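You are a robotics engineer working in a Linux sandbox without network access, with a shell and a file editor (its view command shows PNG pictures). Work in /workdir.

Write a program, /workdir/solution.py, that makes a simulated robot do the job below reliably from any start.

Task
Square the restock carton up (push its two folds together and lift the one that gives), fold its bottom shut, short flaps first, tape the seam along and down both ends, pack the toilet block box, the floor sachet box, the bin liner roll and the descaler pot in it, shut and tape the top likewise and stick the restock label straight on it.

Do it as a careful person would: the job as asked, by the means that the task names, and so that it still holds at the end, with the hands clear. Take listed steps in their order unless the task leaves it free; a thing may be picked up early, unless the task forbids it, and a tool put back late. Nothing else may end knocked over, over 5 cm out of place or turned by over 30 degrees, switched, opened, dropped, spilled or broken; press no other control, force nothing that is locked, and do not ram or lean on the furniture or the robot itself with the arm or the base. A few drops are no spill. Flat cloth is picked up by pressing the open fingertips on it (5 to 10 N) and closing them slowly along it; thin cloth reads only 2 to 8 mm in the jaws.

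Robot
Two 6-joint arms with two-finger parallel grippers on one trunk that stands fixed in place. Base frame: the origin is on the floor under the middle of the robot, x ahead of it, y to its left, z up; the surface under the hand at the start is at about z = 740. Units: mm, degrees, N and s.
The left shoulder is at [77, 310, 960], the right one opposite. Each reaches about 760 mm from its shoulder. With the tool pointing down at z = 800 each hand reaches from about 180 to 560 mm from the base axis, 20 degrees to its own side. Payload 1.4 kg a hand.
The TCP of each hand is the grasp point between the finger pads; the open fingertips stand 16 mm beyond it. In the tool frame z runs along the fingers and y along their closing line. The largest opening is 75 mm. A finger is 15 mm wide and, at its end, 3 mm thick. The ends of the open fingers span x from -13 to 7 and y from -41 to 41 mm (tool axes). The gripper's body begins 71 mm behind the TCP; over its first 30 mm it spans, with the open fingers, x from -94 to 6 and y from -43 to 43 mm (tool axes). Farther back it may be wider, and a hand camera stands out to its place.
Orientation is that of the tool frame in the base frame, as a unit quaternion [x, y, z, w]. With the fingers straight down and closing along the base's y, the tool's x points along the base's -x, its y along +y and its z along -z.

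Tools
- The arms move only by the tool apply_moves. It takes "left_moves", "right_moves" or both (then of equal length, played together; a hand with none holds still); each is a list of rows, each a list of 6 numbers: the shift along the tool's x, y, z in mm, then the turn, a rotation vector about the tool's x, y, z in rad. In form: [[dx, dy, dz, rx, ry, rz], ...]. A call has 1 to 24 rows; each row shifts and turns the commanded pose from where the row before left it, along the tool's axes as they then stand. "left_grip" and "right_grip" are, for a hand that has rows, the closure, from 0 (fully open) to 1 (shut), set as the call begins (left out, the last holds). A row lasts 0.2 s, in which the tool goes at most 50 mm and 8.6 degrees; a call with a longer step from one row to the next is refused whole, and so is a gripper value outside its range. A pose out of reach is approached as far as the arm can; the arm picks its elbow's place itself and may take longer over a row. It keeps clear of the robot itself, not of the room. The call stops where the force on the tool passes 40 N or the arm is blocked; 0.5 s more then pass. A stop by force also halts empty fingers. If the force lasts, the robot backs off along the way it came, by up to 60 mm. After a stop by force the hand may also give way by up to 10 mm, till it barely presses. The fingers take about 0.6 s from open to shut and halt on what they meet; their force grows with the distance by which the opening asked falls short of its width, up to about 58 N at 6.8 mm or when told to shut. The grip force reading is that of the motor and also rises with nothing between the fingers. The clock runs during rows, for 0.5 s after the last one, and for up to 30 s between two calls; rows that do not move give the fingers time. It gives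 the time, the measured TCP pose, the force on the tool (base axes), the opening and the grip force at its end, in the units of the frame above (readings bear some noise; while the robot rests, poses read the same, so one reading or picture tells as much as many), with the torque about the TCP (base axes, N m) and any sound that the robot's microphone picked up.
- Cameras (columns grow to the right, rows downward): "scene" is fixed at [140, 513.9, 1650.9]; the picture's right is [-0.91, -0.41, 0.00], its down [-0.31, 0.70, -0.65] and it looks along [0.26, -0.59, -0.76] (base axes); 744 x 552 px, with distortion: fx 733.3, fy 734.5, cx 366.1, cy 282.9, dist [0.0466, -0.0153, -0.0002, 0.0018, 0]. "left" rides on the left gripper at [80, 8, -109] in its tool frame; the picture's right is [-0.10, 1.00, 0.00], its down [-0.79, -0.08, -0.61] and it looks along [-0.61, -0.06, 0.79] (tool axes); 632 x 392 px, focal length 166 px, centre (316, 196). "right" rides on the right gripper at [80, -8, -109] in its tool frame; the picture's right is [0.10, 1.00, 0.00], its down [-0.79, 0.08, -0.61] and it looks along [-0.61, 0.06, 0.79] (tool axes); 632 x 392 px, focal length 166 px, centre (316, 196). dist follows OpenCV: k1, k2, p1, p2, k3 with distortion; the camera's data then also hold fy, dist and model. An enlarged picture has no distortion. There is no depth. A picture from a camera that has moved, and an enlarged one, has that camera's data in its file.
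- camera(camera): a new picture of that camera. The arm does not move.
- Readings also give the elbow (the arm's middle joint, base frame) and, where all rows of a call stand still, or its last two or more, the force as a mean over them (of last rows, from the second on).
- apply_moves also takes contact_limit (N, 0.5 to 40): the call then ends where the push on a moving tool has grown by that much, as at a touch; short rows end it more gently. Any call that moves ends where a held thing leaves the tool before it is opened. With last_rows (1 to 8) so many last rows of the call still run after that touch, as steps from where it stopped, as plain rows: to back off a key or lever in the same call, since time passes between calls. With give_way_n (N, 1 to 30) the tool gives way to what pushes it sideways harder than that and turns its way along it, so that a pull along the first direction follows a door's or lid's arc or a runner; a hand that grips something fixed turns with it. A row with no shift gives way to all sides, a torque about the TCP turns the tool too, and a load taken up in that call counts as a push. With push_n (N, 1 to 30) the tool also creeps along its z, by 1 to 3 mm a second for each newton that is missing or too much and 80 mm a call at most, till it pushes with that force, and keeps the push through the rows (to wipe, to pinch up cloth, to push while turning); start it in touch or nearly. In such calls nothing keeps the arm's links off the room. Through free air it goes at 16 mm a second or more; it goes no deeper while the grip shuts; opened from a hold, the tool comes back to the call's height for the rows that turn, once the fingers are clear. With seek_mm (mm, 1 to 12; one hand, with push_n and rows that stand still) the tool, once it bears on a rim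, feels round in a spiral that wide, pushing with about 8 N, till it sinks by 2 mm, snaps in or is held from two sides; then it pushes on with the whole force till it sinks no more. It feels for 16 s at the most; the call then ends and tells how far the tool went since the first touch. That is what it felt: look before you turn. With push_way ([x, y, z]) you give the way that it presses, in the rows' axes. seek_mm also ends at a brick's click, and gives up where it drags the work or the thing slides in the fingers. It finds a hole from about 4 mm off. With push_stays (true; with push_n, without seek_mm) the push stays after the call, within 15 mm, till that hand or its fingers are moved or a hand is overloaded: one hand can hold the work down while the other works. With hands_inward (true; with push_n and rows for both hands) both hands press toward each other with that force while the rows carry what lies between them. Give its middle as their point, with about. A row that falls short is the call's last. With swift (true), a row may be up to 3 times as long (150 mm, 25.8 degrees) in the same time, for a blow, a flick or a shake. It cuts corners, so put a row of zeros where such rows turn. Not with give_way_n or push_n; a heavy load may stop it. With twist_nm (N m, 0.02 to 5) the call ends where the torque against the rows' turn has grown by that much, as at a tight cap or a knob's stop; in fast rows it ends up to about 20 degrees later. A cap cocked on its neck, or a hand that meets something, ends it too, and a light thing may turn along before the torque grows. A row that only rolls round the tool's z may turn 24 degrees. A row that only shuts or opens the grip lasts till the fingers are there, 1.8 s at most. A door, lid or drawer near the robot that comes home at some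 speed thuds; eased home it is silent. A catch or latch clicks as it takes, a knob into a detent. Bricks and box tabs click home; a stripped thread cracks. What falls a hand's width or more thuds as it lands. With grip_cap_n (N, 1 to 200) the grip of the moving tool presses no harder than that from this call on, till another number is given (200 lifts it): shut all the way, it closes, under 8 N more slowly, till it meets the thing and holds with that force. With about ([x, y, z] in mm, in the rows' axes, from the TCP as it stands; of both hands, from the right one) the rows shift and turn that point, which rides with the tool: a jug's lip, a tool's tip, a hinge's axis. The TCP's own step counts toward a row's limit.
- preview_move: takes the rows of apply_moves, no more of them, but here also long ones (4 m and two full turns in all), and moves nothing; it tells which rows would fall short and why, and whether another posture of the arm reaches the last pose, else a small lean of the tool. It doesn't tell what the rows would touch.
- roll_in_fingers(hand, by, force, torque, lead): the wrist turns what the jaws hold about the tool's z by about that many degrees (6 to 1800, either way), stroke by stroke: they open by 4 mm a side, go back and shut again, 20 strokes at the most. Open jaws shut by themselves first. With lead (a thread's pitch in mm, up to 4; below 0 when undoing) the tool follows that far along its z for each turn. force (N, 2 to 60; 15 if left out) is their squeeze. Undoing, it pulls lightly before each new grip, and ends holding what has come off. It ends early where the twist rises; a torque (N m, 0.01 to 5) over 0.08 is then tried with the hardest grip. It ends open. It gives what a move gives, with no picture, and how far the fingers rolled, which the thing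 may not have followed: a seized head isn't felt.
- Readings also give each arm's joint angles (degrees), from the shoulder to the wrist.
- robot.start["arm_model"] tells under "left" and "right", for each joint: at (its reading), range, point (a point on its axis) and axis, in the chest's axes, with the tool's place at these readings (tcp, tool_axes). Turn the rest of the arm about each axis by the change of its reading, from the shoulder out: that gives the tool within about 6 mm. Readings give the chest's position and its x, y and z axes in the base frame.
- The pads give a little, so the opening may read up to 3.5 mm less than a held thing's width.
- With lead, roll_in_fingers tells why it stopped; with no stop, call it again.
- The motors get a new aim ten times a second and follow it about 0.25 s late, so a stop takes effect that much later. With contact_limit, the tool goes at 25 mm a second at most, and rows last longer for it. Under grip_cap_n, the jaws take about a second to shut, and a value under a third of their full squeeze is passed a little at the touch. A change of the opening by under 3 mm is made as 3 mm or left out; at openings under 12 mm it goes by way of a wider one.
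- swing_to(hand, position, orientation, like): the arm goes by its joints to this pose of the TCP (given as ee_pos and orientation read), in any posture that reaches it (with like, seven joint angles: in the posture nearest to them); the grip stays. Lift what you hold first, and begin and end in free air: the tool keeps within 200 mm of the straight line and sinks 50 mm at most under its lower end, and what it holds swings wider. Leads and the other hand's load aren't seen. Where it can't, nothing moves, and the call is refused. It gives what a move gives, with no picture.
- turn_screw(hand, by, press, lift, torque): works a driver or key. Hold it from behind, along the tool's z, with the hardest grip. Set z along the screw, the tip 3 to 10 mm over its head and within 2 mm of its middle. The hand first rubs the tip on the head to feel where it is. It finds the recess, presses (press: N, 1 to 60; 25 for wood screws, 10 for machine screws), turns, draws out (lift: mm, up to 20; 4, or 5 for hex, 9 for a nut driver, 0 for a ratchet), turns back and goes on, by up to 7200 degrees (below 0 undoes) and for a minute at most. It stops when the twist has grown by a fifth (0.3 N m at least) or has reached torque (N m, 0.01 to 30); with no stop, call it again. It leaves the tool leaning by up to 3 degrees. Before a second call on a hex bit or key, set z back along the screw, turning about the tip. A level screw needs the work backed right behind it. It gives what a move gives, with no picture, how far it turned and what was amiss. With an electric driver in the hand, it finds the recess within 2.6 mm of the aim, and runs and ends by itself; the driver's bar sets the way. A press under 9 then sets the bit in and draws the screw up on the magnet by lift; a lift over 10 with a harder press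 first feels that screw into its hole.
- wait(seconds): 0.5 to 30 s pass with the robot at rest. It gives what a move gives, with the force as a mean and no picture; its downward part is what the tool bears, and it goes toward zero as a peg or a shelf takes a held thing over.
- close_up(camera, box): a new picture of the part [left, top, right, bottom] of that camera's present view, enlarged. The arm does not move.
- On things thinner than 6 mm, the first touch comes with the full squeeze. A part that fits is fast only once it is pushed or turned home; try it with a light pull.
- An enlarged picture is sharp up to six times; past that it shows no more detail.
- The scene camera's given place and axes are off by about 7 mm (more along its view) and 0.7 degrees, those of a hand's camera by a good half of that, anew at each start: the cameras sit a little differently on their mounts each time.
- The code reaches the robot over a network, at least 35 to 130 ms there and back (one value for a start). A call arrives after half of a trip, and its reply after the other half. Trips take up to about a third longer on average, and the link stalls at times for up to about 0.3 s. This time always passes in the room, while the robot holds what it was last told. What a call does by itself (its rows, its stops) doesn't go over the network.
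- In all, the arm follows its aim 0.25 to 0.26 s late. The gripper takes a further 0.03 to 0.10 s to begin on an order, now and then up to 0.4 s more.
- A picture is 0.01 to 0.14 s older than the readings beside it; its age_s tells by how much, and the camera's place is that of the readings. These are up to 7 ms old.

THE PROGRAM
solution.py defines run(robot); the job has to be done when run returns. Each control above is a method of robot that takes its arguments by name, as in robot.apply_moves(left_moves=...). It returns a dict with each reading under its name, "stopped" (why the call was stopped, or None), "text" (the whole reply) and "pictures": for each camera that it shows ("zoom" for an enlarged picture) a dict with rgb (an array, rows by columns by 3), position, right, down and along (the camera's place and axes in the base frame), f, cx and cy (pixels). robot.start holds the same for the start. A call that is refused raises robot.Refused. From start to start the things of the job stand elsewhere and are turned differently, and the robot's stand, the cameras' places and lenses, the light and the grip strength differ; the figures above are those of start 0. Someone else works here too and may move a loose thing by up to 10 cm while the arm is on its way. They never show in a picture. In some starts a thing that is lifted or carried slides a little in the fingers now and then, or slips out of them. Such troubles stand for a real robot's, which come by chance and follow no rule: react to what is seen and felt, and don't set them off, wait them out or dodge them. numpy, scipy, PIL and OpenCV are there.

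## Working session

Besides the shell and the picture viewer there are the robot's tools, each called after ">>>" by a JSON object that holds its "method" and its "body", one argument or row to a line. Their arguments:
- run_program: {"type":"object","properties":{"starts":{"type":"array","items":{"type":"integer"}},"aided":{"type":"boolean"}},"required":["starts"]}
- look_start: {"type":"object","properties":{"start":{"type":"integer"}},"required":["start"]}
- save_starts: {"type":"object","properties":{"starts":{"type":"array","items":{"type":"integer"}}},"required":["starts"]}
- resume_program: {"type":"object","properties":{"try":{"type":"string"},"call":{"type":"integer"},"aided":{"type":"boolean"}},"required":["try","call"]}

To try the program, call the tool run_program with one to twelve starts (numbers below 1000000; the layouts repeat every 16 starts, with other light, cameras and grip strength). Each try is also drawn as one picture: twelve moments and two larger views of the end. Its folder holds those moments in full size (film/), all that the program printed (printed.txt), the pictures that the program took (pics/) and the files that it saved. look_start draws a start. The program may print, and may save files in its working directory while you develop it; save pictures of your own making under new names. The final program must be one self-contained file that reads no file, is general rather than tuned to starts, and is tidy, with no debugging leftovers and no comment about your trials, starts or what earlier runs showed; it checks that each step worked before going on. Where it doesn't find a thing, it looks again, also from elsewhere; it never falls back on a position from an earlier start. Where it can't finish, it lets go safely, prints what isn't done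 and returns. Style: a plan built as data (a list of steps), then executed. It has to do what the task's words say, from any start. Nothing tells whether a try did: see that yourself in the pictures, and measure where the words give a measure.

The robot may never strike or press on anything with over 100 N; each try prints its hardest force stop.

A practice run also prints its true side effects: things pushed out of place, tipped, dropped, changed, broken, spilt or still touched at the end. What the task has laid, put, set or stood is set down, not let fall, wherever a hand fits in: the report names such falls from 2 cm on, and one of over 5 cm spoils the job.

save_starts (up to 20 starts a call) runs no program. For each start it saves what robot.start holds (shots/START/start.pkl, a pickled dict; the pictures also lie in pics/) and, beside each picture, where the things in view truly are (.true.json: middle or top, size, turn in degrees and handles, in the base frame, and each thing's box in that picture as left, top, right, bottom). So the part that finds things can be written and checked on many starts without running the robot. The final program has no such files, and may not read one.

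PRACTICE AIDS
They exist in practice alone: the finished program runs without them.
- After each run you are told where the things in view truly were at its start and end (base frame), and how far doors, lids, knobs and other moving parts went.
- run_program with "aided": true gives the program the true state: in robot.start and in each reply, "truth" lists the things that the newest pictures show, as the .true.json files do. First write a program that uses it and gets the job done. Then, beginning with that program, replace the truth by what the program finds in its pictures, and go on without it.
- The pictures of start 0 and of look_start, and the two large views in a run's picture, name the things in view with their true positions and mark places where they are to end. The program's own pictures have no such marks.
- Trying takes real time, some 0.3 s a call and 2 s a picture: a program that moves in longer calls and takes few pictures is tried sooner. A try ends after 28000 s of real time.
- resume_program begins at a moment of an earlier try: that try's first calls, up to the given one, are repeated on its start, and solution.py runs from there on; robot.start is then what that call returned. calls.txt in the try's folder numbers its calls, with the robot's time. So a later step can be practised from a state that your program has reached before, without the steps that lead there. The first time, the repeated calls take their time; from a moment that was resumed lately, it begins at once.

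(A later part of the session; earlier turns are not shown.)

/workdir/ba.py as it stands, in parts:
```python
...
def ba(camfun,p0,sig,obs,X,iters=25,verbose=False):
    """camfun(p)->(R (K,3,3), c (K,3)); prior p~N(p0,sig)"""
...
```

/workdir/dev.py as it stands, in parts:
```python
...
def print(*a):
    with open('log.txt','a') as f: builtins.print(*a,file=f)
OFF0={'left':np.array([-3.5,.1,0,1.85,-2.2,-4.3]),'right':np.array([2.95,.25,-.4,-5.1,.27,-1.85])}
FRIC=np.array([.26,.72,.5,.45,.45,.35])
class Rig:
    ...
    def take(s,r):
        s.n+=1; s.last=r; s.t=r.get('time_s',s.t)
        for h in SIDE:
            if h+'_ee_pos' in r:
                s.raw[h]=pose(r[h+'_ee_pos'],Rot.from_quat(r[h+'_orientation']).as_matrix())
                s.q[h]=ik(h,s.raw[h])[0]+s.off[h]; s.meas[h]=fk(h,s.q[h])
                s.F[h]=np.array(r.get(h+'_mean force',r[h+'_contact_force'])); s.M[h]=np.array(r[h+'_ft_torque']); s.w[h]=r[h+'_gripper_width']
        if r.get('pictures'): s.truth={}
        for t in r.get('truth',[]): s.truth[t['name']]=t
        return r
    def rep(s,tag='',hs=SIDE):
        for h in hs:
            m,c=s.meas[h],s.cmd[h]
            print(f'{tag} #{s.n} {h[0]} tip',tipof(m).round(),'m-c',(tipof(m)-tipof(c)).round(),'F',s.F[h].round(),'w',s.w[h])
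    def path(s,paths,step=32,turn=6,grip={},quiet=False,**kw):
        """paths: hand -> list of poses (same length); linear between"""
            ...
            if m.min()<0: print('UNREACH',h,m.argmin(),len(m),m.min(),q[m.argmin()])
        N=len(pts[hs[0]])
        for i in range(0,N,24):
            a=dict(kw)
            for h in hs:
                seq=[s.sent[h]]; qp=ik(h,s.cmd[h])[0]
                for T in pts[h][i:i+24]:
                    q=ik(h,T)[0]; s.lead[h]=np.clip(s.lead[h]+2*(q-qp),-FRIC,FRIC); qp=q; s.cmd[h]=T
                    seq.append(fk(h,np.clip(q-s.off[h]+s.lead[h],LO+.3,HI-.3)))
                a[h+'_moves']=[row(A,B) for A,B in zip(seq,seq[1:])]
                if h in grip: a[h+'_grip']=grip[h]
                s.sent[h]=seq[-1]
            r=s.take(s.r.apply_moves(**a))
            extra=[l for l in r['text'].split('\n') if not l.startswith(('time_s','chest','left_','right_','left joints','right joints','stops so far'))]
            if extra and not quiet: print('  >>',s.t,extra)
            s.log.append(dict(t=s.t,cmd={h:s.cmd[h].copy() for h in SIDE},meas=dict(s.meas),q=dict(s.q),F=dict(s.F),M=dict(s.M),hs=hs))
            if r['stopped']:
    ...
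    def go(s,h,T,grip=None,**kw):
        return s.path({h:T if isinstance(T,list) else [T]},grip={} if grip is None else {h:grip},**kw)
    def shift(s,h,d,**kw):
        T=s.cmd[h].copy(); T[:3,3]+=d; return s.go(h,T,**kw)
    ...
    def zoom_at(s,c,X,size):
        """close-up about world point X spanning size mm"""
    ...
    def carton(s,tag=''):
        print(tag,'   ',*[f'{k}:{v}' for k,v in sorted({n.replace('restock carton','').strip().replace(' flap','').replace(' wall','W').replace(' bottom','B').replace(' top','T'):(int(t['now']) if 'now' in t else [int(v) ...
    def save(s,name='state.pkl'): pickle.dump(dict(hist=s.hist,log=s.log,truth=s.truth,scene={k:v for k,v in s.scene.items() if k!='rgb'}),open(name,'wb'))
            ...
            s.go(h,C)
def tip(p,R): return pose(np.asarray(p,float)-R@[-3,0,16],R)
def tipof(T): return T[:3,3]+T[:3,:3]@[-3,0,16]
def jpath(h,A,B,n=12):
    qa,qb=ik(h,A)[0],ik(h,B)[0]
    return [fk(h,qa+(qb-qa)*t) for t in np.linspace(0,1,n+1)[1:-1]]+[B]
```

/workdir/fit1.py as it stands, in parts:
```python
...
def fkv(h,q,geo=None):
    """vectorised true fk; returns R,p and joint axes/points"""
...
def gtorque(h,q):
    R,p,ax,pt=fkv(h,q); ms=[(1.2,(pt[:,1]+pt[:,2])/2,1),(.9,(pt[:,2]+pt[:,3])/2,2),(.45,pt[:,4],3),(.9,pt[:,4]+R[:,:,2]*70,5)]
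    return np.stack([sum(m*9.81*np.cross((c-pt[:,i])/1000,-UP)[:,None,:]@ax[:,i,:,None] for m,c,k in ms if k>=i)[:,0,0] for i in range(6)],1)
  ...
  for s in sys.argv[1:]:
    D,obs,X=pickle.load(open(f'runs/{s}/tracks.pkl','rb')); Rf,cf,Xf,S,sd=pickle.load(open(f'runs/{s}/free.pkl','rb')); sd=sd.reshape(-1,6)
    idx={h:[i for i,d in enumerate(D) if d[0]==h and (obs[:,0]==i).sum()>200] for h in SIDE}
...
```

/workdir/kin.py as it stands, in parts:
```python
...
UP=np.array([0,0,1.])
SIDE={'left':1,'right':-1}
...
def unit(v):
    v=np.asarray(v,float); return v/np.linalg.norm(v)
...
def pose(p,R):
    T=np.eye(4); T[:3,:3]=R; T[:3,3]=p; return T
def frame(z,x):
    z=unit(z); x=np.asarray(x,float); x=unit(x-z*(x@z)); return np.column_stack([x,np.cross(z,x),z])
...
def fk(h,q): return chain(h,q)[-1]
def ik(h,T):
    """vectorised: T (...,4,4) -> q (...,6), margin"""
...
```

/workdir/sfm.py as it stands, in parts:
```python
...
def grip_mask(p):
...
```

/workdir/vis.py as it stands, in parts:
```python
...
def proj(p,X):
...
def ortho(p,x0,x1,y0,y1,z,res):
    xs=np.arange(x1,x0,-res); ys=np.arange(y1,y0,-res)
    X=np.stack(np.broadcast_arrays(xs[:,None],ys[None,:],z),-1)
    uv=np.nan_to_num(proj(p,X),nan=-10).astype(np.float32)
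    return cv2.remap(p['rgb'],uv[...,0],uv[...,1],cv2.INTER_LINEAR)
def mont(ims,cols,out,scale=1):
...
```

View /workdir/v/a.png

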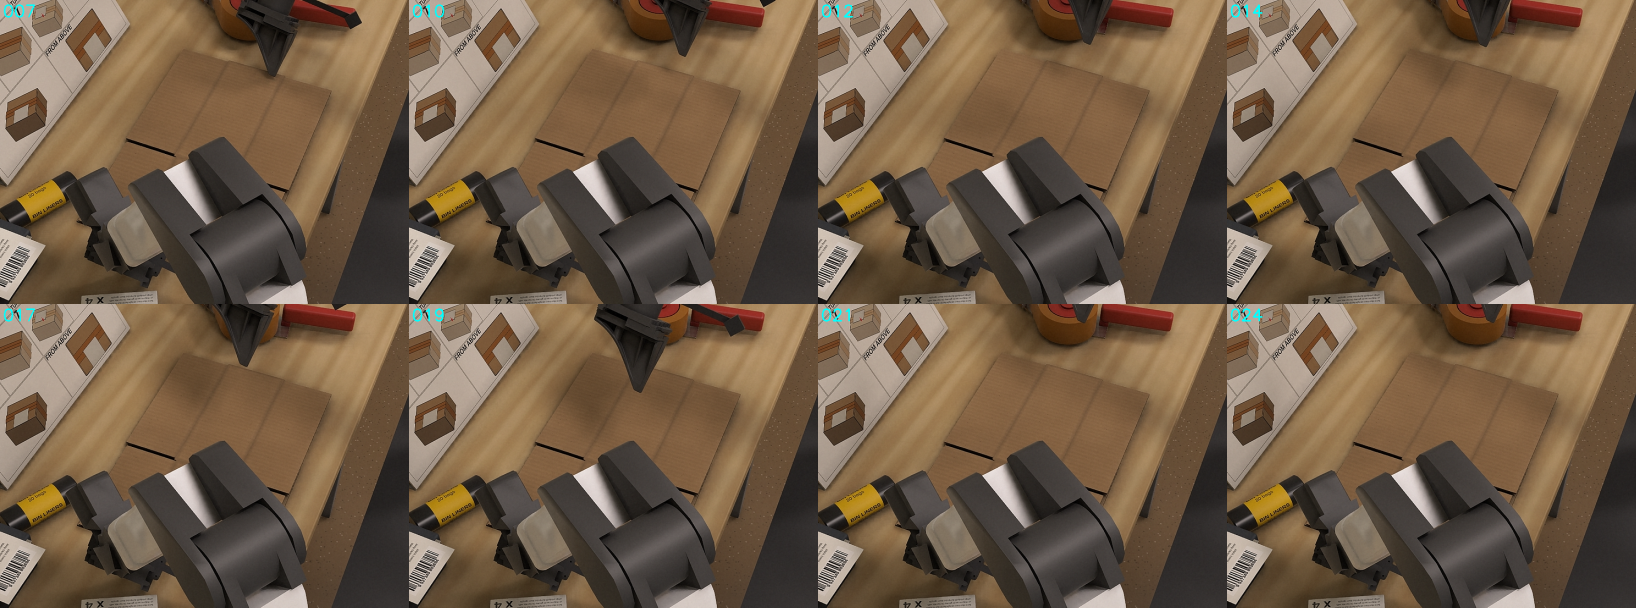

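```bash
cd /workdir; cat > solution.py <<'E'
import sys; sys.path.insert(0,'/workdir')
from dev import *
def run(robot):
    g=Rig(robot); data=[]; h='right'
    g.go('left',jpath('left',g.cmd['left'],fk('left',[-70,0,95,80,90,0])))
    P=np.array([420,-200,900.]); v=unit(P-g.scene['position'])
    for z in (unit(np.cross(v,UP)*np.sign(np.cross(v,UP)[0])+[0,0,-.35]),unit([.4,.35,-.8])):
      q=ik(h,pose(P,frame(z,[0,0,-1])))[0]
      for grip in (0,1):
        for r in np.linspace(-110,110,9)*(1-2*grip):
            q[5]=r; T=fk(h,q); g.go(h,jpath(h,g.cmd[h],T,6)+[T],grip=grip)
            data.append((g.meas[h].copy(),g.w[h],g.zoom_at('scene',T[:3,3]+T[:3,:3]@[-44,0,-70],420)))
    g.go(h,jpath(h,g.cmd[h],fk(h,[-70,0,95,80,90,0])))
    pickle.dump(data,open('sil.pkl','wb'))
E
cat > pba.py <<'E'
from fit1 import *
def mount(h):
    k=SIDE[h]; r=unit([-.098*k,.995,0]); a=unit([-.605,-.06*k,.794]); a=unit(a-r*(a@r)); return np.array([80,8.*k,-109]),np.column_stack([r,np.cross(a,r),a])
def solve(s,keep=None):
    D,obs,X=pickle.load(open(f'runs/{s}/tracks.pkl','rb')); K=len(D); obs=obs[obs[:,0]!=48]
    if keep is not None: obs=obs[np.isin(obs[:,0],keep)]; u,n=np.unique(obs[:,1],return_inverse=True); obs[:,1]=n; X=X[u.astype(int)]
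    idx={h:[i for i,d in enumerate(D) if d[0]==h] for h in SIDE}; M={}
    for h,I in idx.items():
        T=np.array([D[i][2] for i in I]); q=ik(h,T)[0]; Rm=Rot.from_matrix(T[:,:3,:3].transpose(0,2,1)@np.array([D[i][3] for i in I])).mean().as_matrix(); cm=np.einsum('nji,nj->ni',T[:,:3,:3],np.array([D[i][4] for i in I])-T[:,:3,3]).mean(0)
        M[h]=q,Rm,cm,np.tanh(gtorque(h,q)/.1)
        if keep is None: print(cm,Rm.T.round(4).tolist())
    def cf(p):
        R=np.array([d[3] for d in D]); c=np.array([d[4] for d in D])
        R[0]=Rot.from_rotvec(np.radians(p[3:6])).as_matrix()@R[0]; c[0]=c[0]+p[:3]
        for n,h in enumerate(SIDE):
            a=p[6+n*18:]; q,Rm,cm,t=M[h]; R1,p1,_,_=fkv(h,q+a[:6]+a[12:18]*t*[0,0,0,1,1,0])
            R[idx[h]]=R1@Rot.from_rotvec(np.radians(a[9:12])).as_matrix()@Rm; c[idx[h]]=p1+R1@(cm+a[6:9])
        return R,c
    sig=np.r_[[8]*3,[.7]*3,([4]*6+[3]*3+[.3]*3+[.3]*6)*2]
    p,X,S,e,sd=ba(cf,np.zeros(42),sig,obs,X)
    print('scene',p[:6]); print(p[6:].reshape(2,18))
    lab=X[(abs(X[:,0]-595)<50)&(abs(X[:,1]-115)<40)&(abs(X[:,2]-815)<15)]; tb=X[(abs(X[:,0]-415)<30)&(abs(X[:,1]-100)<20)&(abs(X[:,2]-780)<10)]
    print('label z',np.median(lab[:,2]),'box z',np.median(tb[:,2]))
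    return p,cf(p),X
if __name__=='__main__':
    for s in sys.argv[1:]:
        p,(R,c),X=solve(s); pickle.dump((p,R,c,X),open(f'runs/{s}/par.pkl','wb'))
        data,_=pickle.load(open(f'runs/{s}/calib.pkl','rb')); ims=[]
        for k,j,z in ((2,0,815),(3,0,751),(5,5,815),(5,5,751)):
            pic=dict(data[k][3],position=c[j],right=R[j][:,0],down=R[j][:,1],along=R[j][:,2]); res=.8
            im=np.ascontiguousarray(ortho(pic,250,690,-450 if z<800 else 0,200 if z>800 else 20,z,res)); y1=200 if z>800 else 20
            for (x0,x1,y0,ya) in ([(538,652,69.5,160.5)] if z>800 else [(369.5,470.5,-425,-15)]): cv2.rectangle(im,(int((y1-y0)/res),int((690-x0)/res)),(int((y1-ya)/res),int((690-x1)/res)),(0,255,255),1)
            ims.append(im)
        Image.fromarray(np.hstack(ims)).save(f'v/{s}.png')
E
python3 pba.py 006_start0 006_start16
```

```text
[  79.93    7.46 -109.57] [[-0.0971, 0.9953, 0.0008], [-0.7868, -0.0763, -0.6125], [-0.6095, -0.0601, 0.7905]]
[  79.16   -8.22 -108.59] [[0.0979, 0.9952, 0.0006], [-0.7869, 0.0778, -0.6121], [-0.6092, 0.0594, 0.7908]]
median err 1.201 inl 0.562
scene [-15.63  11.73  12.45   0.2    1.51   2.99]
[[ -3.93   0.67   1.     1.08  -2.16  -4.59  -1.15  -1.45  -5.43   0.25  -0.04   0.06   0.     0.     0.     0.28   0.17   0.  ]
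 [  3.22   1.    -0.54  -5.55   0.39  -1.74   5.4   -0.62 -12.25  -0.06  -0.26  -0.     0.     0.     0.     0.1   -0.17   0.  ]]
label z 804.8531783310896 box z 772.1322247271944
[  80.27    8.34 -109.67] [[-0.0973, 0.9953, -0.0002], [-0.7876, -0.0771, -0.6114], [-0.6085, -0.0593, 0.7913]]
[  81.36   -7.58 -109.58] [[0.0975, 0.9952, -0.0009], [-0.7872, 0.0766, -0.6119], [-0.6089, 0.0604, 0.7909]]
median err 1.144 inl 0.58
scene [ 60.62  13.19 -13.06  -0.32   0.76   3.32]
[[-3.9   0.59  1.21  0.96 -2.18 -4.22  6.77  1.95 -4.63  0.53 -0.33 -0.01  0.    0.    0.    0.26  0.17  0.  ]
 [ 3.22  0.98 -0.46 -5.55  0.38 -2.24 -1.7   1.31 -3.87 -0.11  0.44 -0.04  0.    0.    0.    0.11 -0.14  0.  ]]
label z 804.7869342110138 box z 771.2453270154019
```

>>> {"method": "run_program", "body": {
  "starts": [0]
}}

```text
start 0: the program ran to its end; ended at 89 s after 76 calls; force stops 0; side effects: none; picture: runs/008_start0/film.png
truly, at the start (base frame, mm): restock carton middle [420.0, -135.0, 742.0], turned -90.0 degrees; toilet block box middle [415.0, 100.0, 760.0], turned 28.0 degrees; restock carton inside top [375.0, -135.0, 828.0], turned -90.0 degrees; floor sachet box middle [458.0, 237.0, 758.0], turned 58.0 degrees; bin liner roll middle [613.0, -26.0, 758.0], turned -118.0 degrees; descaler pot middle [323.0, 236.0, 760.0], turned -176.0 degrees; restock label middle [595.0, 115.0, 815.0], turned -90.0 degrees; restock carton back bottom flap middle [326.0, -305.0, 752.0], turned to 0.0 degrees (shut 90.0, open 0.0); red tape gun middle [449.0, -571.0, 769.0], turned 10.0 degrees; restock carton back wall middle [420.0, -305.0, 752.0], turned to 178.0 degrees (shut 90.0, open 0.0); restock carton back top flap middle [514.0, -305.0,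 752.0], turned to 0.0 degrees (shut 90.0, open 0.0); restock carton front bottom flap middle [326.0, -135.0, 742.0], turned to 0.0 degrees (shut 90.0, open 0.0)
truly, at the end (base frame, mm): restock carton middle [420.0, -135.0, 742.0], turned -90.0 degrees; toilet block box middle [415.0, 100.0, 760.0], turned 28.0 degrees; restock carton inside top [375.0, -135.0, 828.0], turned -90.0 degrees; floor sachet box middle [458.0, 237.0, 758.0], turned 58.0 degrees; bin liner roll middle [613.0, -26.0, 758.0], turned -118.0 degrees; descaler pot middle [323.0, 236.0, 760.0], turned -176.0 degrees; restock label middle [595.0, 115.0, 815.0], turned -90.0 degrees; restock carton back bottom flap middle [326.0, -305.0, 752.0], turned to 0.0 degrees (shut 90.0, open 0.0); red tape gun middle [449.0, -571.0, 769.0], turned 10.0 degrees
truly, parts that move: restock carton back bottom flap turns from 90 (shut) to 0 (open) degrees: 0 at the start, 0 to 0 on the way, 0 at the end; restock carton back wall turns from 90 (shut) to 0 (open) degrees: 178 at the start, 178 to 178 on the way, 178 at the end; restock carton back top flap turns from 90 (shut) to 0 (open) degrees: 0 at the start, 0 to 0 on the way, 0 at the end; restock carton front bottom flap turns from 90 (shut) to 0 (open) degrees: 0 at the start, 0 to 0 on the way, 0 at the end; restock carton front top flap turns from 90 (shut) to 0 (open) degrees: 0 at the start, 0 to 0 on the way, 0 at the end; restock carton left wall turns from 90 (shut) to 0 (open) degrees: 2 at the start, 2 to 2 on the way, 2 at the end; restock carton left top flap turns from 90 (shut) to 0 (open) degrees: 0 at the start, 0 to 0 on the way, 0 at the end; restock carton left bottom flap turns from 90 (shut) to 0 (open) degrees: 0 at the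 start, 0 to 0 on the way, 0 at the end
```

View /workdir/v/006_start0.png

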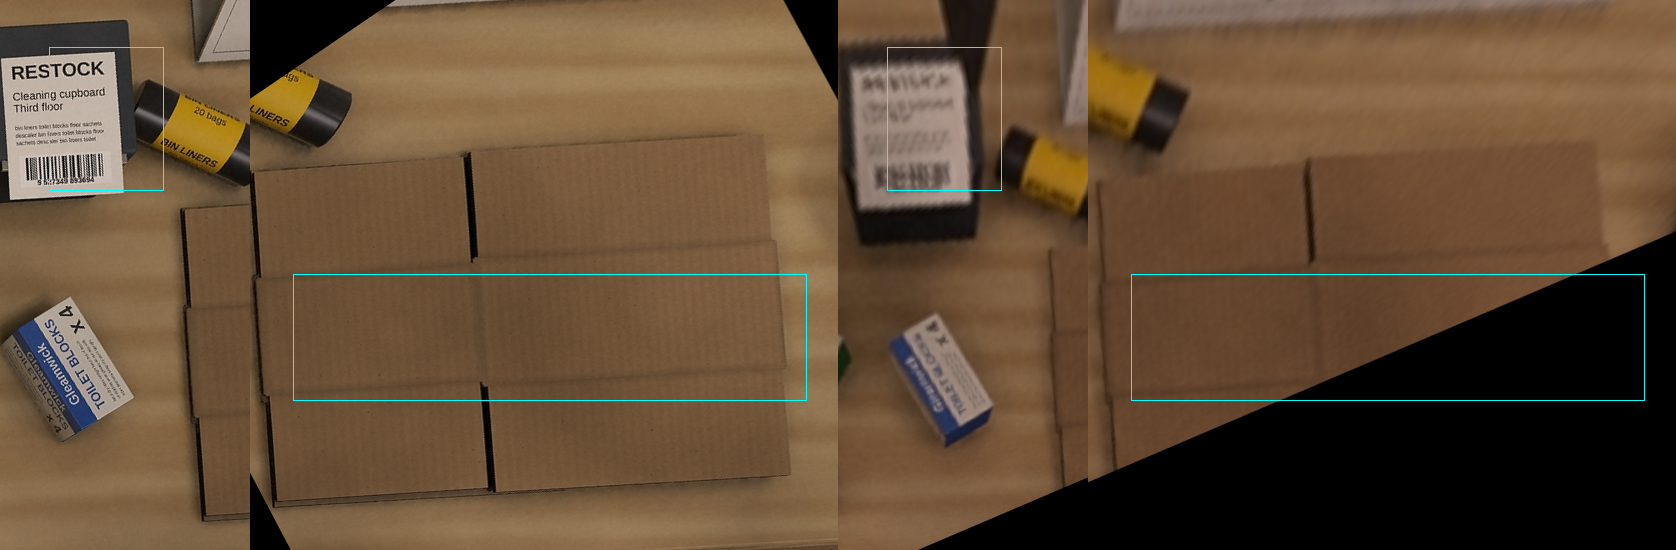

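```bash
cd /workdir; cat > align.py <<'E'
from fit1 import *
from scipy.ndimage import map_coordinates
def edgefit(pics,model,p0,sig,ranges=(14,7,4,3),n=12):
    p=np.array(p0,float); t=np.linspace(.12,.88,n)[None,:,None]
    pts=lambda p:(lambda S:(S[:,:1]+t*(S[:,1:]-S[:,:1])).reshape(-1,3))(model(p))
    for rg in ranges:
        S=model(p); X=pts(p); d=np.repeat(S[:,1]-S[:,0],n,0); d/=np.linalg.norm(d,axis=1)[:,None]; ob=[]
        for c in pics:
            uv=proj(c,X); tg=proj(c,X+d)-uv; sc=np.linalg.norm(tg,axis=1); nr=np.c_[-tg[:,1],tg[:,0]]/sc[:,None]; H,W=c['rgb'].shape[:2]
            ok=np.isfinite(sc)&(uv>8).all(1)&(uv<[W-8,H-8]).all(1)
            if not ok.any(): continue
            ok[ok]=c['mask'][uv[ok,1].astype(int),uv[ok,0].astype(int)]
            if not ok.any(): continue
            s=np.arange(-rg,rg+.1,.5); Q=(uv[ok,None]+s[None,:,None]*nr[ok,None]).astype(np.float32)
            pr=cv2.remap(c['f32'],Q[...,0],Q[...,1],cv2.INTER_LINEAR); gr=np.linalg.norm(pr[:,2:]-pr[:,:-2],axis=-1); k=gr.argmax(1)
            ob.append((c,ok,uv[ok]+s[k+1][:,None]*nr[ok],nr[ok]))
        def res(x):
            X=pts(x); return np.r_[np.concatenate([np.nan_to_num(((proj(c,X[ok])-m)*nr).sum(1)) for c,ok,m,nr in ob]),(x-p0)/sig]
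        r=least_squares(res,p,loss='cauchy',f_scale=max(.7,rg/4),x_scale=sig); p=r.x
    return p,np.median(abs(r.fun))
if __name__=='__main__':
  for s in sys.argv[1:]:
    data,_=pickle.load(open(f'runs/{s}/calib.pkl','rb')); R,c,X,S,sd=pickle.load(open(f'runs/{s}/free.pkl','rb')); pics=[]
    for k in range(5,len(data)):
        p=dict(data[k][4],position=c[k],right=R[k][:,0],down=R[k][:,1],along=R[k][:,2]); p['mask']=grip_mask(p); p['f32']=cv2.GaussianBlur(p['rgb'].astype(np.float32),(0,0),.8); pics.append(p)
    rect=lambda x0,x1,y0,y1,z:[[[x0,y0,z],[x1,y0,z]],[[x1,y0,z],[x1,y1,z]],[[x1,y1,z],[x0,y1,z]],[[x0,y1,z],[x0,y0,z]]]
    box=(np.array(rect(-50,50,-26,26,0))@rot(UP,28).T+[415,100,780]).tolist()
    M=np.array(rect(538,652,69.5,160.5,815)+box+[[[556,-188,753.5],[556,-422,753.5]],[[284,-188,753.5],[284,-422,753.5]],[[552,-18,749],[552,-182,752]],[[369,-425,752],[471,-425,752]]])
    O=np.array([450,0,780])
    f=lambda p,M=M:(M-O)@Rot.from_rotvec(np.radians(p[3:6])).as_matrix().T*(1+p[6]/100)+O+p[:3]
    best=min((edgefit(pics,f,np.array([0,y,0,0,0,a,0.]),np.array([30,30,30,3,3,3,3.]),(10,6,4,3,2)) for y in(0,10) for a in (0,1.5)),key=lambda r:r[1]); print(best); p=best[0]
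    Rw=Rot.from_rotvec(np.radians(p[3:6])).as_matrix(); R=Rw.T@R; c=(c-O-p[:3])@Rw/(1+p[6]/100)+O; X=(X-O-p[:3])@Rw/(1+p[6]/100)+O
    pickle.dump((R,c,X,S,sd),open(f'runs/{s}/true.pkl','wb'))
    D,_,_=pickle.load(open(f'runs/{s}/tracks.pkl','rb')); print('scene',c[0]-D[0][4],np.degrees(Rot.from_matrix(R[0]@D[0][3].T).as_rotvec()))
    for i in range(5,len(D),4):
        Rd=R[i]@D[i][3].T; tcp=c[i]+Rd@(D[i][2][:3,3]-D[i][4]); h=D[i][0]
        print(i,h[0],D[i][1].round(),'dTCP',(tcp-D[i][2][:3,3]).round(1),'w',np.degrees(Rot.from_matrix(Rd).as_rotvec()).round(1),'dq',(ik(h,pose(tcp,Rd@D[i][2][:3,:3]))[0]-D[i][1]).round(1))
E
python3 align.py 006_start0 006_start16
```

```text
(array([-1.82, -1.9 , -5.24, -0.44,  1.12,  1.91, -0.84]), np.float64(0.47802809070609803))
scene [3.01 0.16 8.73] [ 0.42  0.88 -0.32]
5 l [29. -0. 93. 66. 98. 58.] dTCP [1.  4.5 2.5] w [ 1.1  2.8 -4.4] dq [-1.5  2.8 -4.   3.6 -2.4 -5.6]
9 l [  7.  23.  77.  75.  78. -67.] dTCP [ 0.9 -3.3  3.6] w [-1.4  1.7 -4.2] dq [-0.2  2.3 -4.2  4.4 -1.9 -4.3]
13 l [ 18.  17. 101.  28. 104.   5.] dTCP [-0.6 -0.  -1.5] w [ 1.8  3.3 -4.7] dq [-0.3  1.9 -3.3  4.1 -2.1 -4.6]
17 l [ 25.  44.  64.  78. 114. -27.] dTCP [ 3.6 -0.4  0.8] w [-0.8  4.9 -3. ] dq [-0.6  3.6 -6.3  5.1 -2.1 -4.3]
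21 l [ 46.  19. 106.   4. 121. -40.] dTCP [ 3.7  3.1 -7.1] w [ 5.   2.6 -3.8] dq [-1.   1.2 -1.6  3.2 -2.5 -5.2]
25 l [  2.  24.  73.  70. 101. -12.] dTCP [ 1.9 -1.8  1.9] w [-1.4  3.3 -4.1] dq [-0.4  3.2 -5.4  4.7 -2.5 -4.1]
29 l [-3. 26. 86. 47. 58. 38.] dTCP [2.4 2.8 4. ] w [-0.6 -0.  -3.8] dq [-0.7  3.  -5.4  5.  -2.  -4.9]
33 r [44. 44. 31. 83. 77. 33.] dTCP [-10.4   7.8  13.4] w [ 3.1 -5.2  1.1] dq [  2.1  -9.3  14.  -10.6   1.8   0.2]
37 r [12. 28. 56. 79. 78.  9.] dTCP [-6.4  1.8 13. ] w [ 0.3 -6.1  1.5] dq [ 0.8 -7.2  8.2 -6.7  0.7 -1.1]
41 r [ 34.  10. 119.  20.  94.  65.] dTCP [-12.4   8.7  20. ] w [ 1.7 -5.4  0.9] dq [ 3.1 -5.8  4.3 -3.6  2.7  0.8]
45 r [ 21.  16.  95.  79. 124. -16.] dTCP [-5.3 12.1  6. ] w [ 2.2 -4.7  1.5] dq [ 2.6 -4.7  3.  -2.9 -0.4  1.2]
49 r [52. 55. 44. 24. 86. 61.] dTCP [-20.8   3.3  19.8] w [ 2.7 -4.6  0.2] dq [  2.2  -7.7  12.9 -10.2   2.8  -0.8]
53 r [ 57.  21.  86.  49. 116. -55.] dTCP [-15.2  14.   19.8] w [ 3.5 -3.   1.5] dq [ 3.1 -3.1  1.2 -2.1  1.5  1.3]
(array([-4.27, -9.12, -2.36, -0.53,  0.97,  0.78, -0.75]), np.float64(0.48895013502971835))
scene [  8.11   2.58 -13.02] [-0.08  0.54  0.09]
5 l [28. -0. 93. 67. 97. 58.] dTCP [-7.   2.2 -0.6] w [ 0.7  2.4 -4.1] dq [-0.5  1.  -1.5  2.5 -1.9 -4.2]
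9 l [  6.  23.  76.  75.  78. -66.] dTCP [2.5 3.1 1.2] w [-1.8  1.8 -3.9] dq [-1.3  2.7 -4.2  4.4 -2.3 -5.1]
13 l [ 18.  17. 101.  28. 104.   5.] dTCP [-6.1  4.2 -5.3] w [ 1.2  3.1 -4.5] dq [-0.8  0.5 -0.5  2.1 -2.7 -4.7]
17 l [ 25.  44.  64.  78. 114. -27.] dTCP [3.7 3.6 8.1] w [-0.4  5.6 -2.5] dq [-1.1  4.1 -8.8  7.8 -2.1 -4.3]
21 l [ 46.  19. 106.   5. 121. -40.] dTCP [ 5.4 10.3 -6.9] w [ 4.4  2.7 -3.8] dq [-2.   0.2 -0.3  2.5 -3.6 -5.4]
25 l [  2.  25.  72.  70. 101. -12.] dTCP [-4.7  1.8  1.7] w [-1.9  3.  -3.8] dq [-1.   1.2 -2.5  3.6 -2.9 -4.4]
29 l [-3. 26. 86. 47. 58. 39.] dTCP [-6.1 -0.8  2.7] w [-0.9 -0.1 -3.4] dq [-0.3  0.5 -1.2  2.6 -2.1 -3.9]
33 r [44. 44. 32. 83. 77. 33.] dTCP [-3.9 15.2  8.1] w [ 2.8 -4.9  1.8] dq [ 2.1 -5.2  8.4 -8.5  1.5 -0.3]
37 r [12. 28. 56. 79. 78.  9.] dTCP [1.6 7.7 7.4] w [ 0.1 -5.6  2.1] dq [ 1.5 -4.6  5.7 -6.4  0.8 -1. ]
41 r [ 34.  10. 118.  20.  94.  65.] dTCP [-1.8 11.5 16.7] w [ 1.7 -5.   1.6] dq [ 2.1 -3.2  2.1 -4.   1.4 -0.6]
45 r [ 21.  16.  95.  79. 123. -16.] dTCP [ 0.  12.  -2.1] w [ 1.6 -4.   1.4] dq [ 2.3 -2.6  2.7 -3.8 -0.   1.1]
49 r [52. 55. 45. 23. 86. 61.] dTCP [-11.7  10.2  19.5] w [ 2.5 -4.7  1. ] dq [ 1.8 -3.7  5.5 -6.6  1.8 -1.5]
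53 r [ 56.  21.  86.  49. 116. -55.] dTCP [-9.6 17.2 11.6] w [ 2.6 -3.2  1.3] dq [ 2.8 -1.3  0.8 -3.   1.9  0.9]
```

```bash
cd /workdir; cat > fit2.py <<'E'
from fit1 import *
for s in sys.argv[1:]:
    D,obs,X=pickle.load(open(f'runs/{s}/tracks.pkl','rb')); Rf,cf,Xf,S,sd=pickle.load(open(f'runs/{s}/true.pkl','rb'))
    for h in SIDE:
      I=[i for i,d in enumerate(D) if d[0]==h and (obs[:,0]==i).sum()>300 and i!=48]
      T=np.array([D[i][2] for i in I]); q=ik(h,T)[0]; t=gtorque(h,q); Rc=np.array([D[i][3] for i in I]); cc=np.array([D[i][4] for i in I])
      Rm=Rot.from_matrix(T[:,:3,:3].transpose(0,2,1)@Rc).mean().as_matrix(); cm=np.einsum('nji,nj->ni',T[:,:3,:3],cc-T[:,:3,3]).mean(0); B=np.array([60,300*SIDE[h],960])
      for model in ['B','Bb','Bbg','BbL','Bbs','BbgLs']:
        def res(a,out=False):
            qq=q+a[:6]*[0,1,1,1,1,1]+('g' in model)*a[18:24]*(t-t.mean(0))+('b' in model)*a[24:30]*np.tanh(t/.1)*[0,0,0,1,1,0]+('s' in model)*a[30:36]*(q-q.mean(0))/57.3
            G=np.zeros((6,6)); G[[1,2,3,5],2]=a[36:40]*('L' in model)
            R1,p1,_,_=fkv(h,qq,G); Rw=Rot.from_rotvec(np.radians(a[15:18])).as_matrix()
            Rp=Rw@R1@Rot.from_rotvec(np.radians(a[9:12])).as_matrix()@Rm; cp=(p1+R1@(cm+a[6:9])-B)@Rw.T+B+a[12:15]
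            o=np.hstack([cp-cf[I],np.degrees(Rot.from_matrix(Rp@Rf[I].transpose(0,2,1)).as_rotvec())])
            return o if out else np.r_[(o/[.5,.5,.5,.07,.07,.07]).ravel(),a/np.r_[[5]*6,[3]*3,[.3]*3,[30]*3,[4]*3,[.3]*6,[.3]*6,[1]*6,[4]*4]]
        r=least_squares(res,np.zeros(40),loss='soft_l1',f_scale=2,max_nfev=25); e=res(r.x,True); a=r.x
        print(s[4:],h[0],model,'rms',np.sqrt((e**2).mean(0)), *(['off',a[1:6].round(1),'cam',a[6:12].round(1),'base',a[12:18].round(1),'b',a[27:29]] if model=='Bb' else ['g',a[19:23]] if model=='Bbg' else ['L',a[36:]] if model=='BbL' else ['s',a[30:36]] if model=='Bbs' else []))
E
python3 fit2.py 006_start0 006_start16
```

```text
start0 l B rms [0.49 0.66 0.56 0.19 0.15 0.15]
start0 l Bb rms [0.44 0.71 0.56 0.07 0.11 0.15] off [ 0.4  0.8  1.6 -2.2 -4.6] cam [-2.5 -2.6 -3.5  0.1 -0.1  0.1] base [10.8 -0.4  3.4  0.1 -0.4  0.6] b [0.3  0.22]
start0 l Bbg rms [0.42 0.61 0.43 0.06 0.07 0.15] g [ 0.05  0.14  0.22 -0.15]
start0 l BbL rms [0.38 0.62 0.45 0.07 0.11 0.15] L [ 0.06 -1.16 -2.67 -1.64]
start0 l Bbs rms [0.41 0.62 0.43 0.07 0.07 0.14] s [-0.27  0.06 -0.13 -0.31 -0.02 -0.  ]
start0 l BbgLs rms [0.39 0.57 0.37 0.06 0.07 0.14]
start0 r B rms [0.64 0.6  0.93 0.2  0.14 0.19]
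start0 r Bb rms [0.63 0.6  0.87 0.13 0.12 0.18] off [ 0.2 -0.4 -5.   0.3 -1.6] cam [  4.   -0.4 -10.3   0.   -0.4  -0. ] base [-20.2   1.9   0.9   0.1  -0.2   0.1] b [ 0.18 -0.24]
start0 r Bbg rms [0.73 0.62 0.6  0.08 0.1  0.17] g [ 0.07 -0.1   0.42 -0.18]
start0 r BbL rms [0.6  0.52 0.75 0.13 0.13 0.18] L [-0.4  -1.7  -0.2  -6.63]
start0 r Bbs rms [0.68 0.6  0.61 0.08 0.11 0.13] s [-0.29  0.12 -0.32 -0.4  -0.   -0.04]
start0 r BbgLs rms [0.63 0.58 0.58 0.07 0.1  0.13]
start16 l B rms [0.43 0.63 0.53 0.19 0.15 0.15]
start16 l Bb rms [0.38 0.66 0.54 0.08 0.12 0.15] off [ 0.3  0.9  1.7 -2.3 -4.3] cam [ 5.   0.7 -2.8  0.4 -0.3  0. ] base [10.9 -0.5  2.4  0.1 -0.5  0.6] b [0.24 0.23]
start16 l Bbg rms [0.39 0.55 0.49 0.06 0.08 0.15] g [ 0.05  0.1   0.27 -0.03]
start16 l BbL rms [0.35 0.48 0.43 0.08 0.13 0.15] L [-0.22 -0.9  -3.18 -0.94]
start16 l Bbs rms [0.36 0.56 0.45 0.06 0.07 0.15] s [-0.21  0.13 -0.11 -0.39 -0.2  -0.05]
start16 l BbgLs rms [0.35 0.45 0.42 0.06 0.06 0.15]
start16 r B rms [0.46 0.76 0.78 0.18 0.09 0.15]
start16 r Bb rms [0.44 0.74 0.74 0.09 0.08 0.15] off [ 0.1 -0.2 -5.1  0.4 -2.1] cam [-2.2  2.1 -2.  -0.   0.3 -0. ] base [-20.1   2.9   1.5   0.1  -0.1   0. ] b [ 0.13 -0.22]
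start16 r Bbg rms [0.51 0.72 0.47 0.05 0.09 0.15] g [ 0.07 -0.13  0.26 -0.26]
start16 r BbL rms [0.43 0.63 0.47 0.09 0.08 0.15] L [-0.55 -2.22 -0.71 -1.13]
start16 r Bbs rms [0.55 0.7  0.38 0.05 0.09 0.13] s [-0.25  0.22 -0.24 -0.27 -0.19 -0.05]
start16 r BbgLs rms [0.44 0.68 0.4  0.05 0.08 0.13]
```

```bash
cd /workdir; sed -i 's/\[30\]\*3,\[4\]\*3/[30]*3,[.01,.01,4]/; s/for model in .*/for model in ["Bb"]:/; s/\.round(1)/.round(2)/g' fit2.py; python3 fit2.py 006_start0
```

```text
start0 l Bb rms [0.41 0.72 0.68 0.16 0.14 0.16] off [ 0.22  0.61  1.64 -2.05 -4.78] cam [-2.4  -2.88 -3.77  0.15 -0.06  0.07] base [10.27 -1.01  3.16  0.01 -0.02  0.67] b [0.29 0.15]
start0 r Bb rms [0.64 0.59 0.91 0.16 0.12 0.18] off [ 0.06 -0.46 -5.    0.35 -1.6 ] cam [  3.89  -0.34 -10.22  -0.    -0.41  -0.  ] base [-20.5    1.86   0.95   0.    -0.01   0.09] b [ 0.19 -0.24]
```

```bash
cd /workdir; python3 - <<'E'
s=open('dev.py').read()
s=s.replace("OFF0={'left':np.array([-3.5,.1,0,1.85,-2.2,-4.3]),'right':np.array([2.95,.25,-.4,-5.1,.27,-1.85])}","""OFF0={'left':np.array([-.65,.2,.6,1.85,-2.05,-4.75]),'right':np.array([.1,.05,-.45,-4.85,.35,-1.6])}
import kin
BASE0={'left':np.array([10.3,-1,3.2]),'right':np.array([-20.5,1.9,1.])}
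def fk(h,q):
    T=kin.fk(h,q); T[:3,3]+=BASE0[h]; return T
def ik(h,T):
    T=np.array(T); T[...,:3,3]-=BASE0[h]; return kin.ik(h,T)""")
s=s.replace("s.q[h]=ik(h,s.raw[h])[0]","s.q[h]=kin.ik(h,s.raw[h])[0]").replace("seq.append(fk(","seq.append(kin.fk(")
open('dev.py','w').write(s)
E
cat > carve.py <<'E'
from dev import *
from vis import *
from builtins import print
data=pickle.load(open('runs/008_start0/sil.pkl','rb')); R,c,*_=pickle.load(open('runs/006_start0/true.pkl','rb'))
old=np.array([2.95,.25,-.4,-5.1,.27,-1.85])
xs=np.arange(-130,110,1.5); ys=np.arange(-100,100,1.5); zs=np.arange(-220,25,1.5)
G=np.stack(np.meshgrid(xs,ys,zs,indexing='ij'),-1).reshape(-1,3).astype(np.float32); ims=[]
for opened in (True,False):
    out=np.zeros(len(G),np.uint8)
    for T,w,p in data:
        if (w>40)!=opened: continue
        T=fk('right',kin.ik('right',T)[0]-old+OFF0['right']); p=dict(p,position=c[0],right=R[0][:,0],down=R[0][:,1],along=R[0][:,2])
        rgb=p['rgb'].astype(int); bg=((rgb[...,0]-rgb[...,2]>28)|(rgb.min(-1)>115)).astype(np.uint8); bg=cv2.morphologyEx(bg,cv2.MORPH_OPEN,np.ones((3,3),np.uint8))
        live=np.nonzero(out<2)[0]; uv=np.round(proj(p,G[live]@T[:3,:3].T+T[:3,3])).astype(int); ok=(uv>=0).all(1)&(uv<[744,552]).all(1)
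        out[live[ok]]+=bg[uv[ok,1],uv[ok,0]]
    V=(out<2).reshape(len(xs),len(ys),len(zs)); np.save(f'v/vox{int(opened)}.npy',V)
    for ax,(a,name) in ((1,(xs,'x')),(0,(ys,'y'))):
        im=cv2.cvtColor(cv2.resize((255-np.clip(V.sum(ax)*4+50*V.any(ax),0,230)).astype(np.uint8).T,None,fx=3,fy=3,interpolation=cv2.INTER_NEAREST),cv2.COLOR_GRAY2RGB)
        for v in range(-120,110,20):
            u=int((v-a[0]+.75)*2); cv2.line(im,(u,0),(u,500),(255,0,0) if v==0 else (0,160,255),1); cv2.putText(im,str(v),(u,485),0,.35,(0,0,0))
        for v in range(-200,25,20):
            u=int((v-zs[0]+.75)*2); cv2.line(im,(0,u),(500,u),(255,0,0) if v==0 else (0,160,255),1); cv2.putText(im,str(v),(0,u),0,.35,(0,0,0))
        ims.append(im)
mont(ims,4,'v/a.png')
E
python3 carve.py
```

```text
(no output)
```

View /workdir/v/a.png

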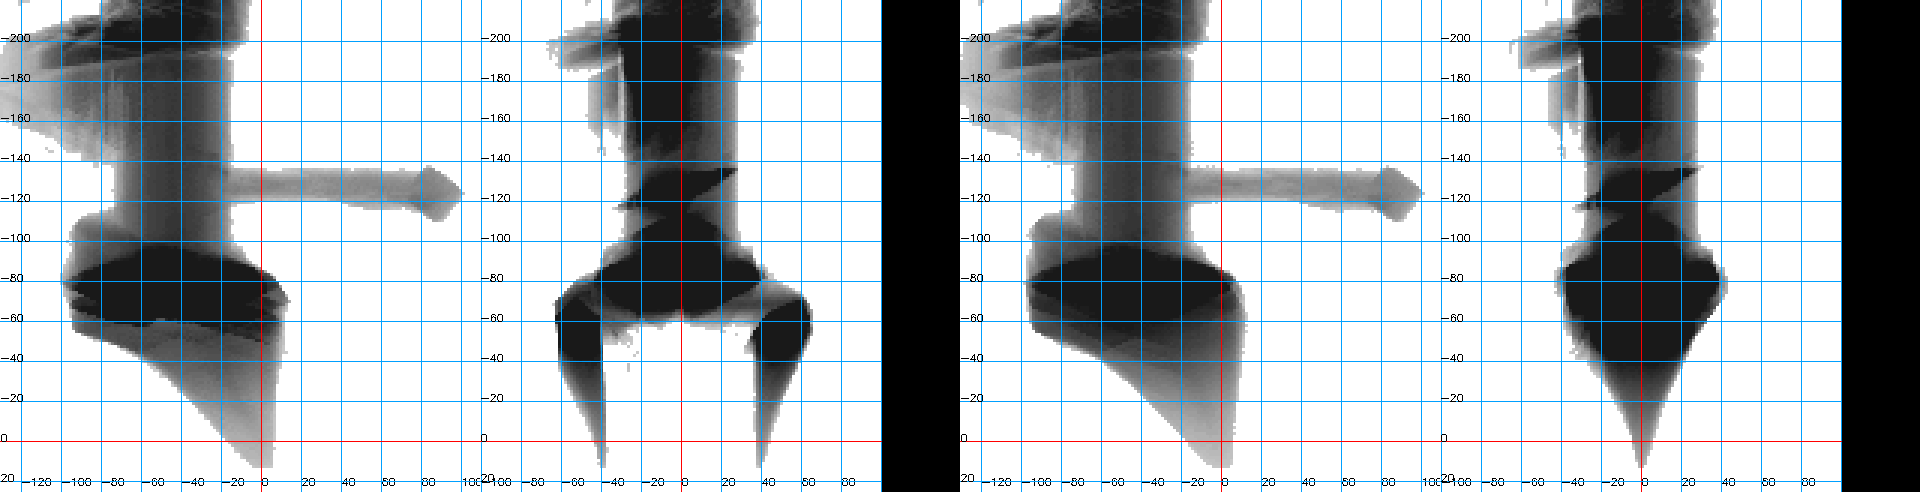

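```bash
cd /workdir
sed -i 's/\[-3,0,16\]/[-1,0,15]/g' dev.py
cat > solution.py <<'E'
import sys; sys.path.insert(0,'/workdir')
from dev import *
def run(robot):
    g=Rig(robot); C=np.array([420,-170,820.])
    RL=frame([0.25,-.55,-.8],[-1,0,0]); RR=frame([0.35,.42,-.85],[-1,0,0])
    g.path({'left':[tip([400,20,900],RL),tip([420,5,770],RL)],'right':[tip([400,-450,900],RR),tip([420,-440,770],RR)]},grip={'left':1,'right':1})
    for h in SIDE:
        g.shift(h,[0,0,-60],contact_limit=6,step=10,quiet=True); g.rep('touch',[h])
    z={h:tipof(g.meas[h])[2] for h in SIDE}
    g.path({'left':[tip([420,-15,z['left']],RL)],'right':[tip([420,-420,z['right']+1],RR)]},step=8); g.rep('in')
    g.path({'right':[tip([420,-405,z['right']+2],RR)]},step=5); g.rep('in2'); g.zoom_at('scene',C,600); g.carton()
    for a0,a1 in ((2,20),(20,45),(45,70),(70,90),(90,110)):
        g.go('right',[tip([420,-255-152*np.cos(np.radians(a)),z['right']+152*np.sin(np.radians(a))],RR) for a in np.linspace(a0,a1,7)[1:]])
        g.rep(f'arc{a1}'); g.zoom_at('scene',C,600); g.carton()
    g.shift('right',[0,-120,40],step=15);g.zoom_at('scene',C,600); g.carton()
    g.take(g.r.wait(seconds=5));g.zoom_at('scene',C,600); g.carton()
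E
```

```text
(no output)
```

>>> {"method": "run_program", "body": {
  "starts": [0],
  "aided": true
}}

```text
start 0: the program ran to its end; ended at 29 s after 20 calls; force stops 0; side effects: none; picture: runs/009_start0/film.png
truly, at the start (base frame, mm): restock carton middle [420.0, -135.0, 742.0], turned -90.0 degrees; toilet block box middle [415.0, 100.0, 760.0], turned 28.0 degrees; restock carton inside top [375.0, -135.0, 828.0], turned -90.0 degrees; floor sachet box middle [458.0, 237.0, 758.0], turned 58.0 degrees; bin liner roll middle [613.0, -26.0, 758.0], turned -118.0 degrees; descaler pot middle [323.0, 236.0, 760.0], turned -176.0 degrees; restock label middle [595.0, 115.0, 815.0], turned -90.0 degrees; restock carton back bottom flap middle [326.0, -305.0, 752.0], turned to 0.0 degrees (shut 90.0, open 0.0); red tape gun middle [449.0, -571.0, 769.0], turned 10.0 degrees; restock carton back wall middle [420.0, -305.0, 752.0], turned to 178.0 degrees (shut 90.0, open 0.0); restock carton back top flap middle [514.0, -305.0, 752.0], turned to 0.0 degrees (shut 90.0, open 0.0); restock carton front bottom flap middle [326.0, -135.0, 742.0], turned to 0.0 degrees (shut 90.0, open 0.0)
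truly, at the end (base frame, mm): restock carton middle [454.0, -114.0, 760.0], turned -71.0 degrees; toilet block box middle [415.0, 100.0, 760.0], turned 28.0 degrees; restock carton inside top [403.0, -134.0, 841.0], turned -71.0 degrees; floor sachet box middle [458.0, 237.0, 758.0], turned 58.0 degrees; bin liner roll middle [613.0, -26.0, 758.0], turned -118.0 degrees; descaler pot middle [323.0, 236.0, 760.0], turned -176.0 degrees; restock label middle [595.0, 115.0, 815.0], turned -90.0 degrees; restock carton left wall middle [442.0, -81.0, 768.0], turned to 2.0 degrees (shut 90.0, open 0.0); restock carton left top flap middle [526.0, -52.0, 780.0], turned to -1.2 degrees (shut 90.0, open 0.0); restock carton left bottom flap middle [357.0, -109.0, 758.0], turned to -1.1 degrees (shut 90.0, open 0.0); restock carton front top flap middle [542.0, -84.0, 772.0], turned to 1.7 degrees (shut 90.0, open 0.0); restock carton front bottom flap middle [365.0, -143.0, 750.0], turned to 1.4 degrees (shut 90.0, open 0.0); label feeder middle [621.0, 115.0, 777.0], turned -90.0 degrees; red tape gun middle [449.0, -571.0, 769.0], turned 10.0 degrees; restock carton back wall middle [508.0, -275.0, 764.0], turned to 178.0 degrees (shut 90.0, open 0.0); restock carton back bottom flap middle [419.0, -305.0, 753.0], turned to -1.0 degrees (shut 90.0, open 0.0)
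truly, parts that move: restock carton back bottom flap turns from 90 (shut) to 0 (open) degrees: 0 at the start, -1.7 to 0 on the way, -1 at the end; restock carton back wall turns from 90 (shut) to 0 (open) degrees: 178 at the start, 177.9 to 178 on the way, 178 at the end; restock carton back top flap turns from 90 (shut) to 0 (open) degrees: 0 at the start, -1 to 0 on the way, -1 at the end; restock carton front bottom flap turns from 90 (shut) to 0 (open) degrees: 0 at the start, 0 to 1.4 on the way, 1.4 at the end; restock carton left wall turns from 90 (shut) to 0 (open) degrees: 2 at the start, 2 to 2.1 on the way, 2 at the end; restock carton left bottom flap turns from 90 (shut) to 0 (open) degrees: 0 at the start, -1.1 to 0 on the way, -1.1 at the end; restock carton left top flap turns from 90 (shut) to 0 (open) degrees: 0 at the start, -1.6 to 0 on the way, -1.2 at the end; restock carton front top flap turns from 90 (shut) to 0 (open) degrees: 0 at the start, 0 to 1.7 on the way, 1.7 at the end
```

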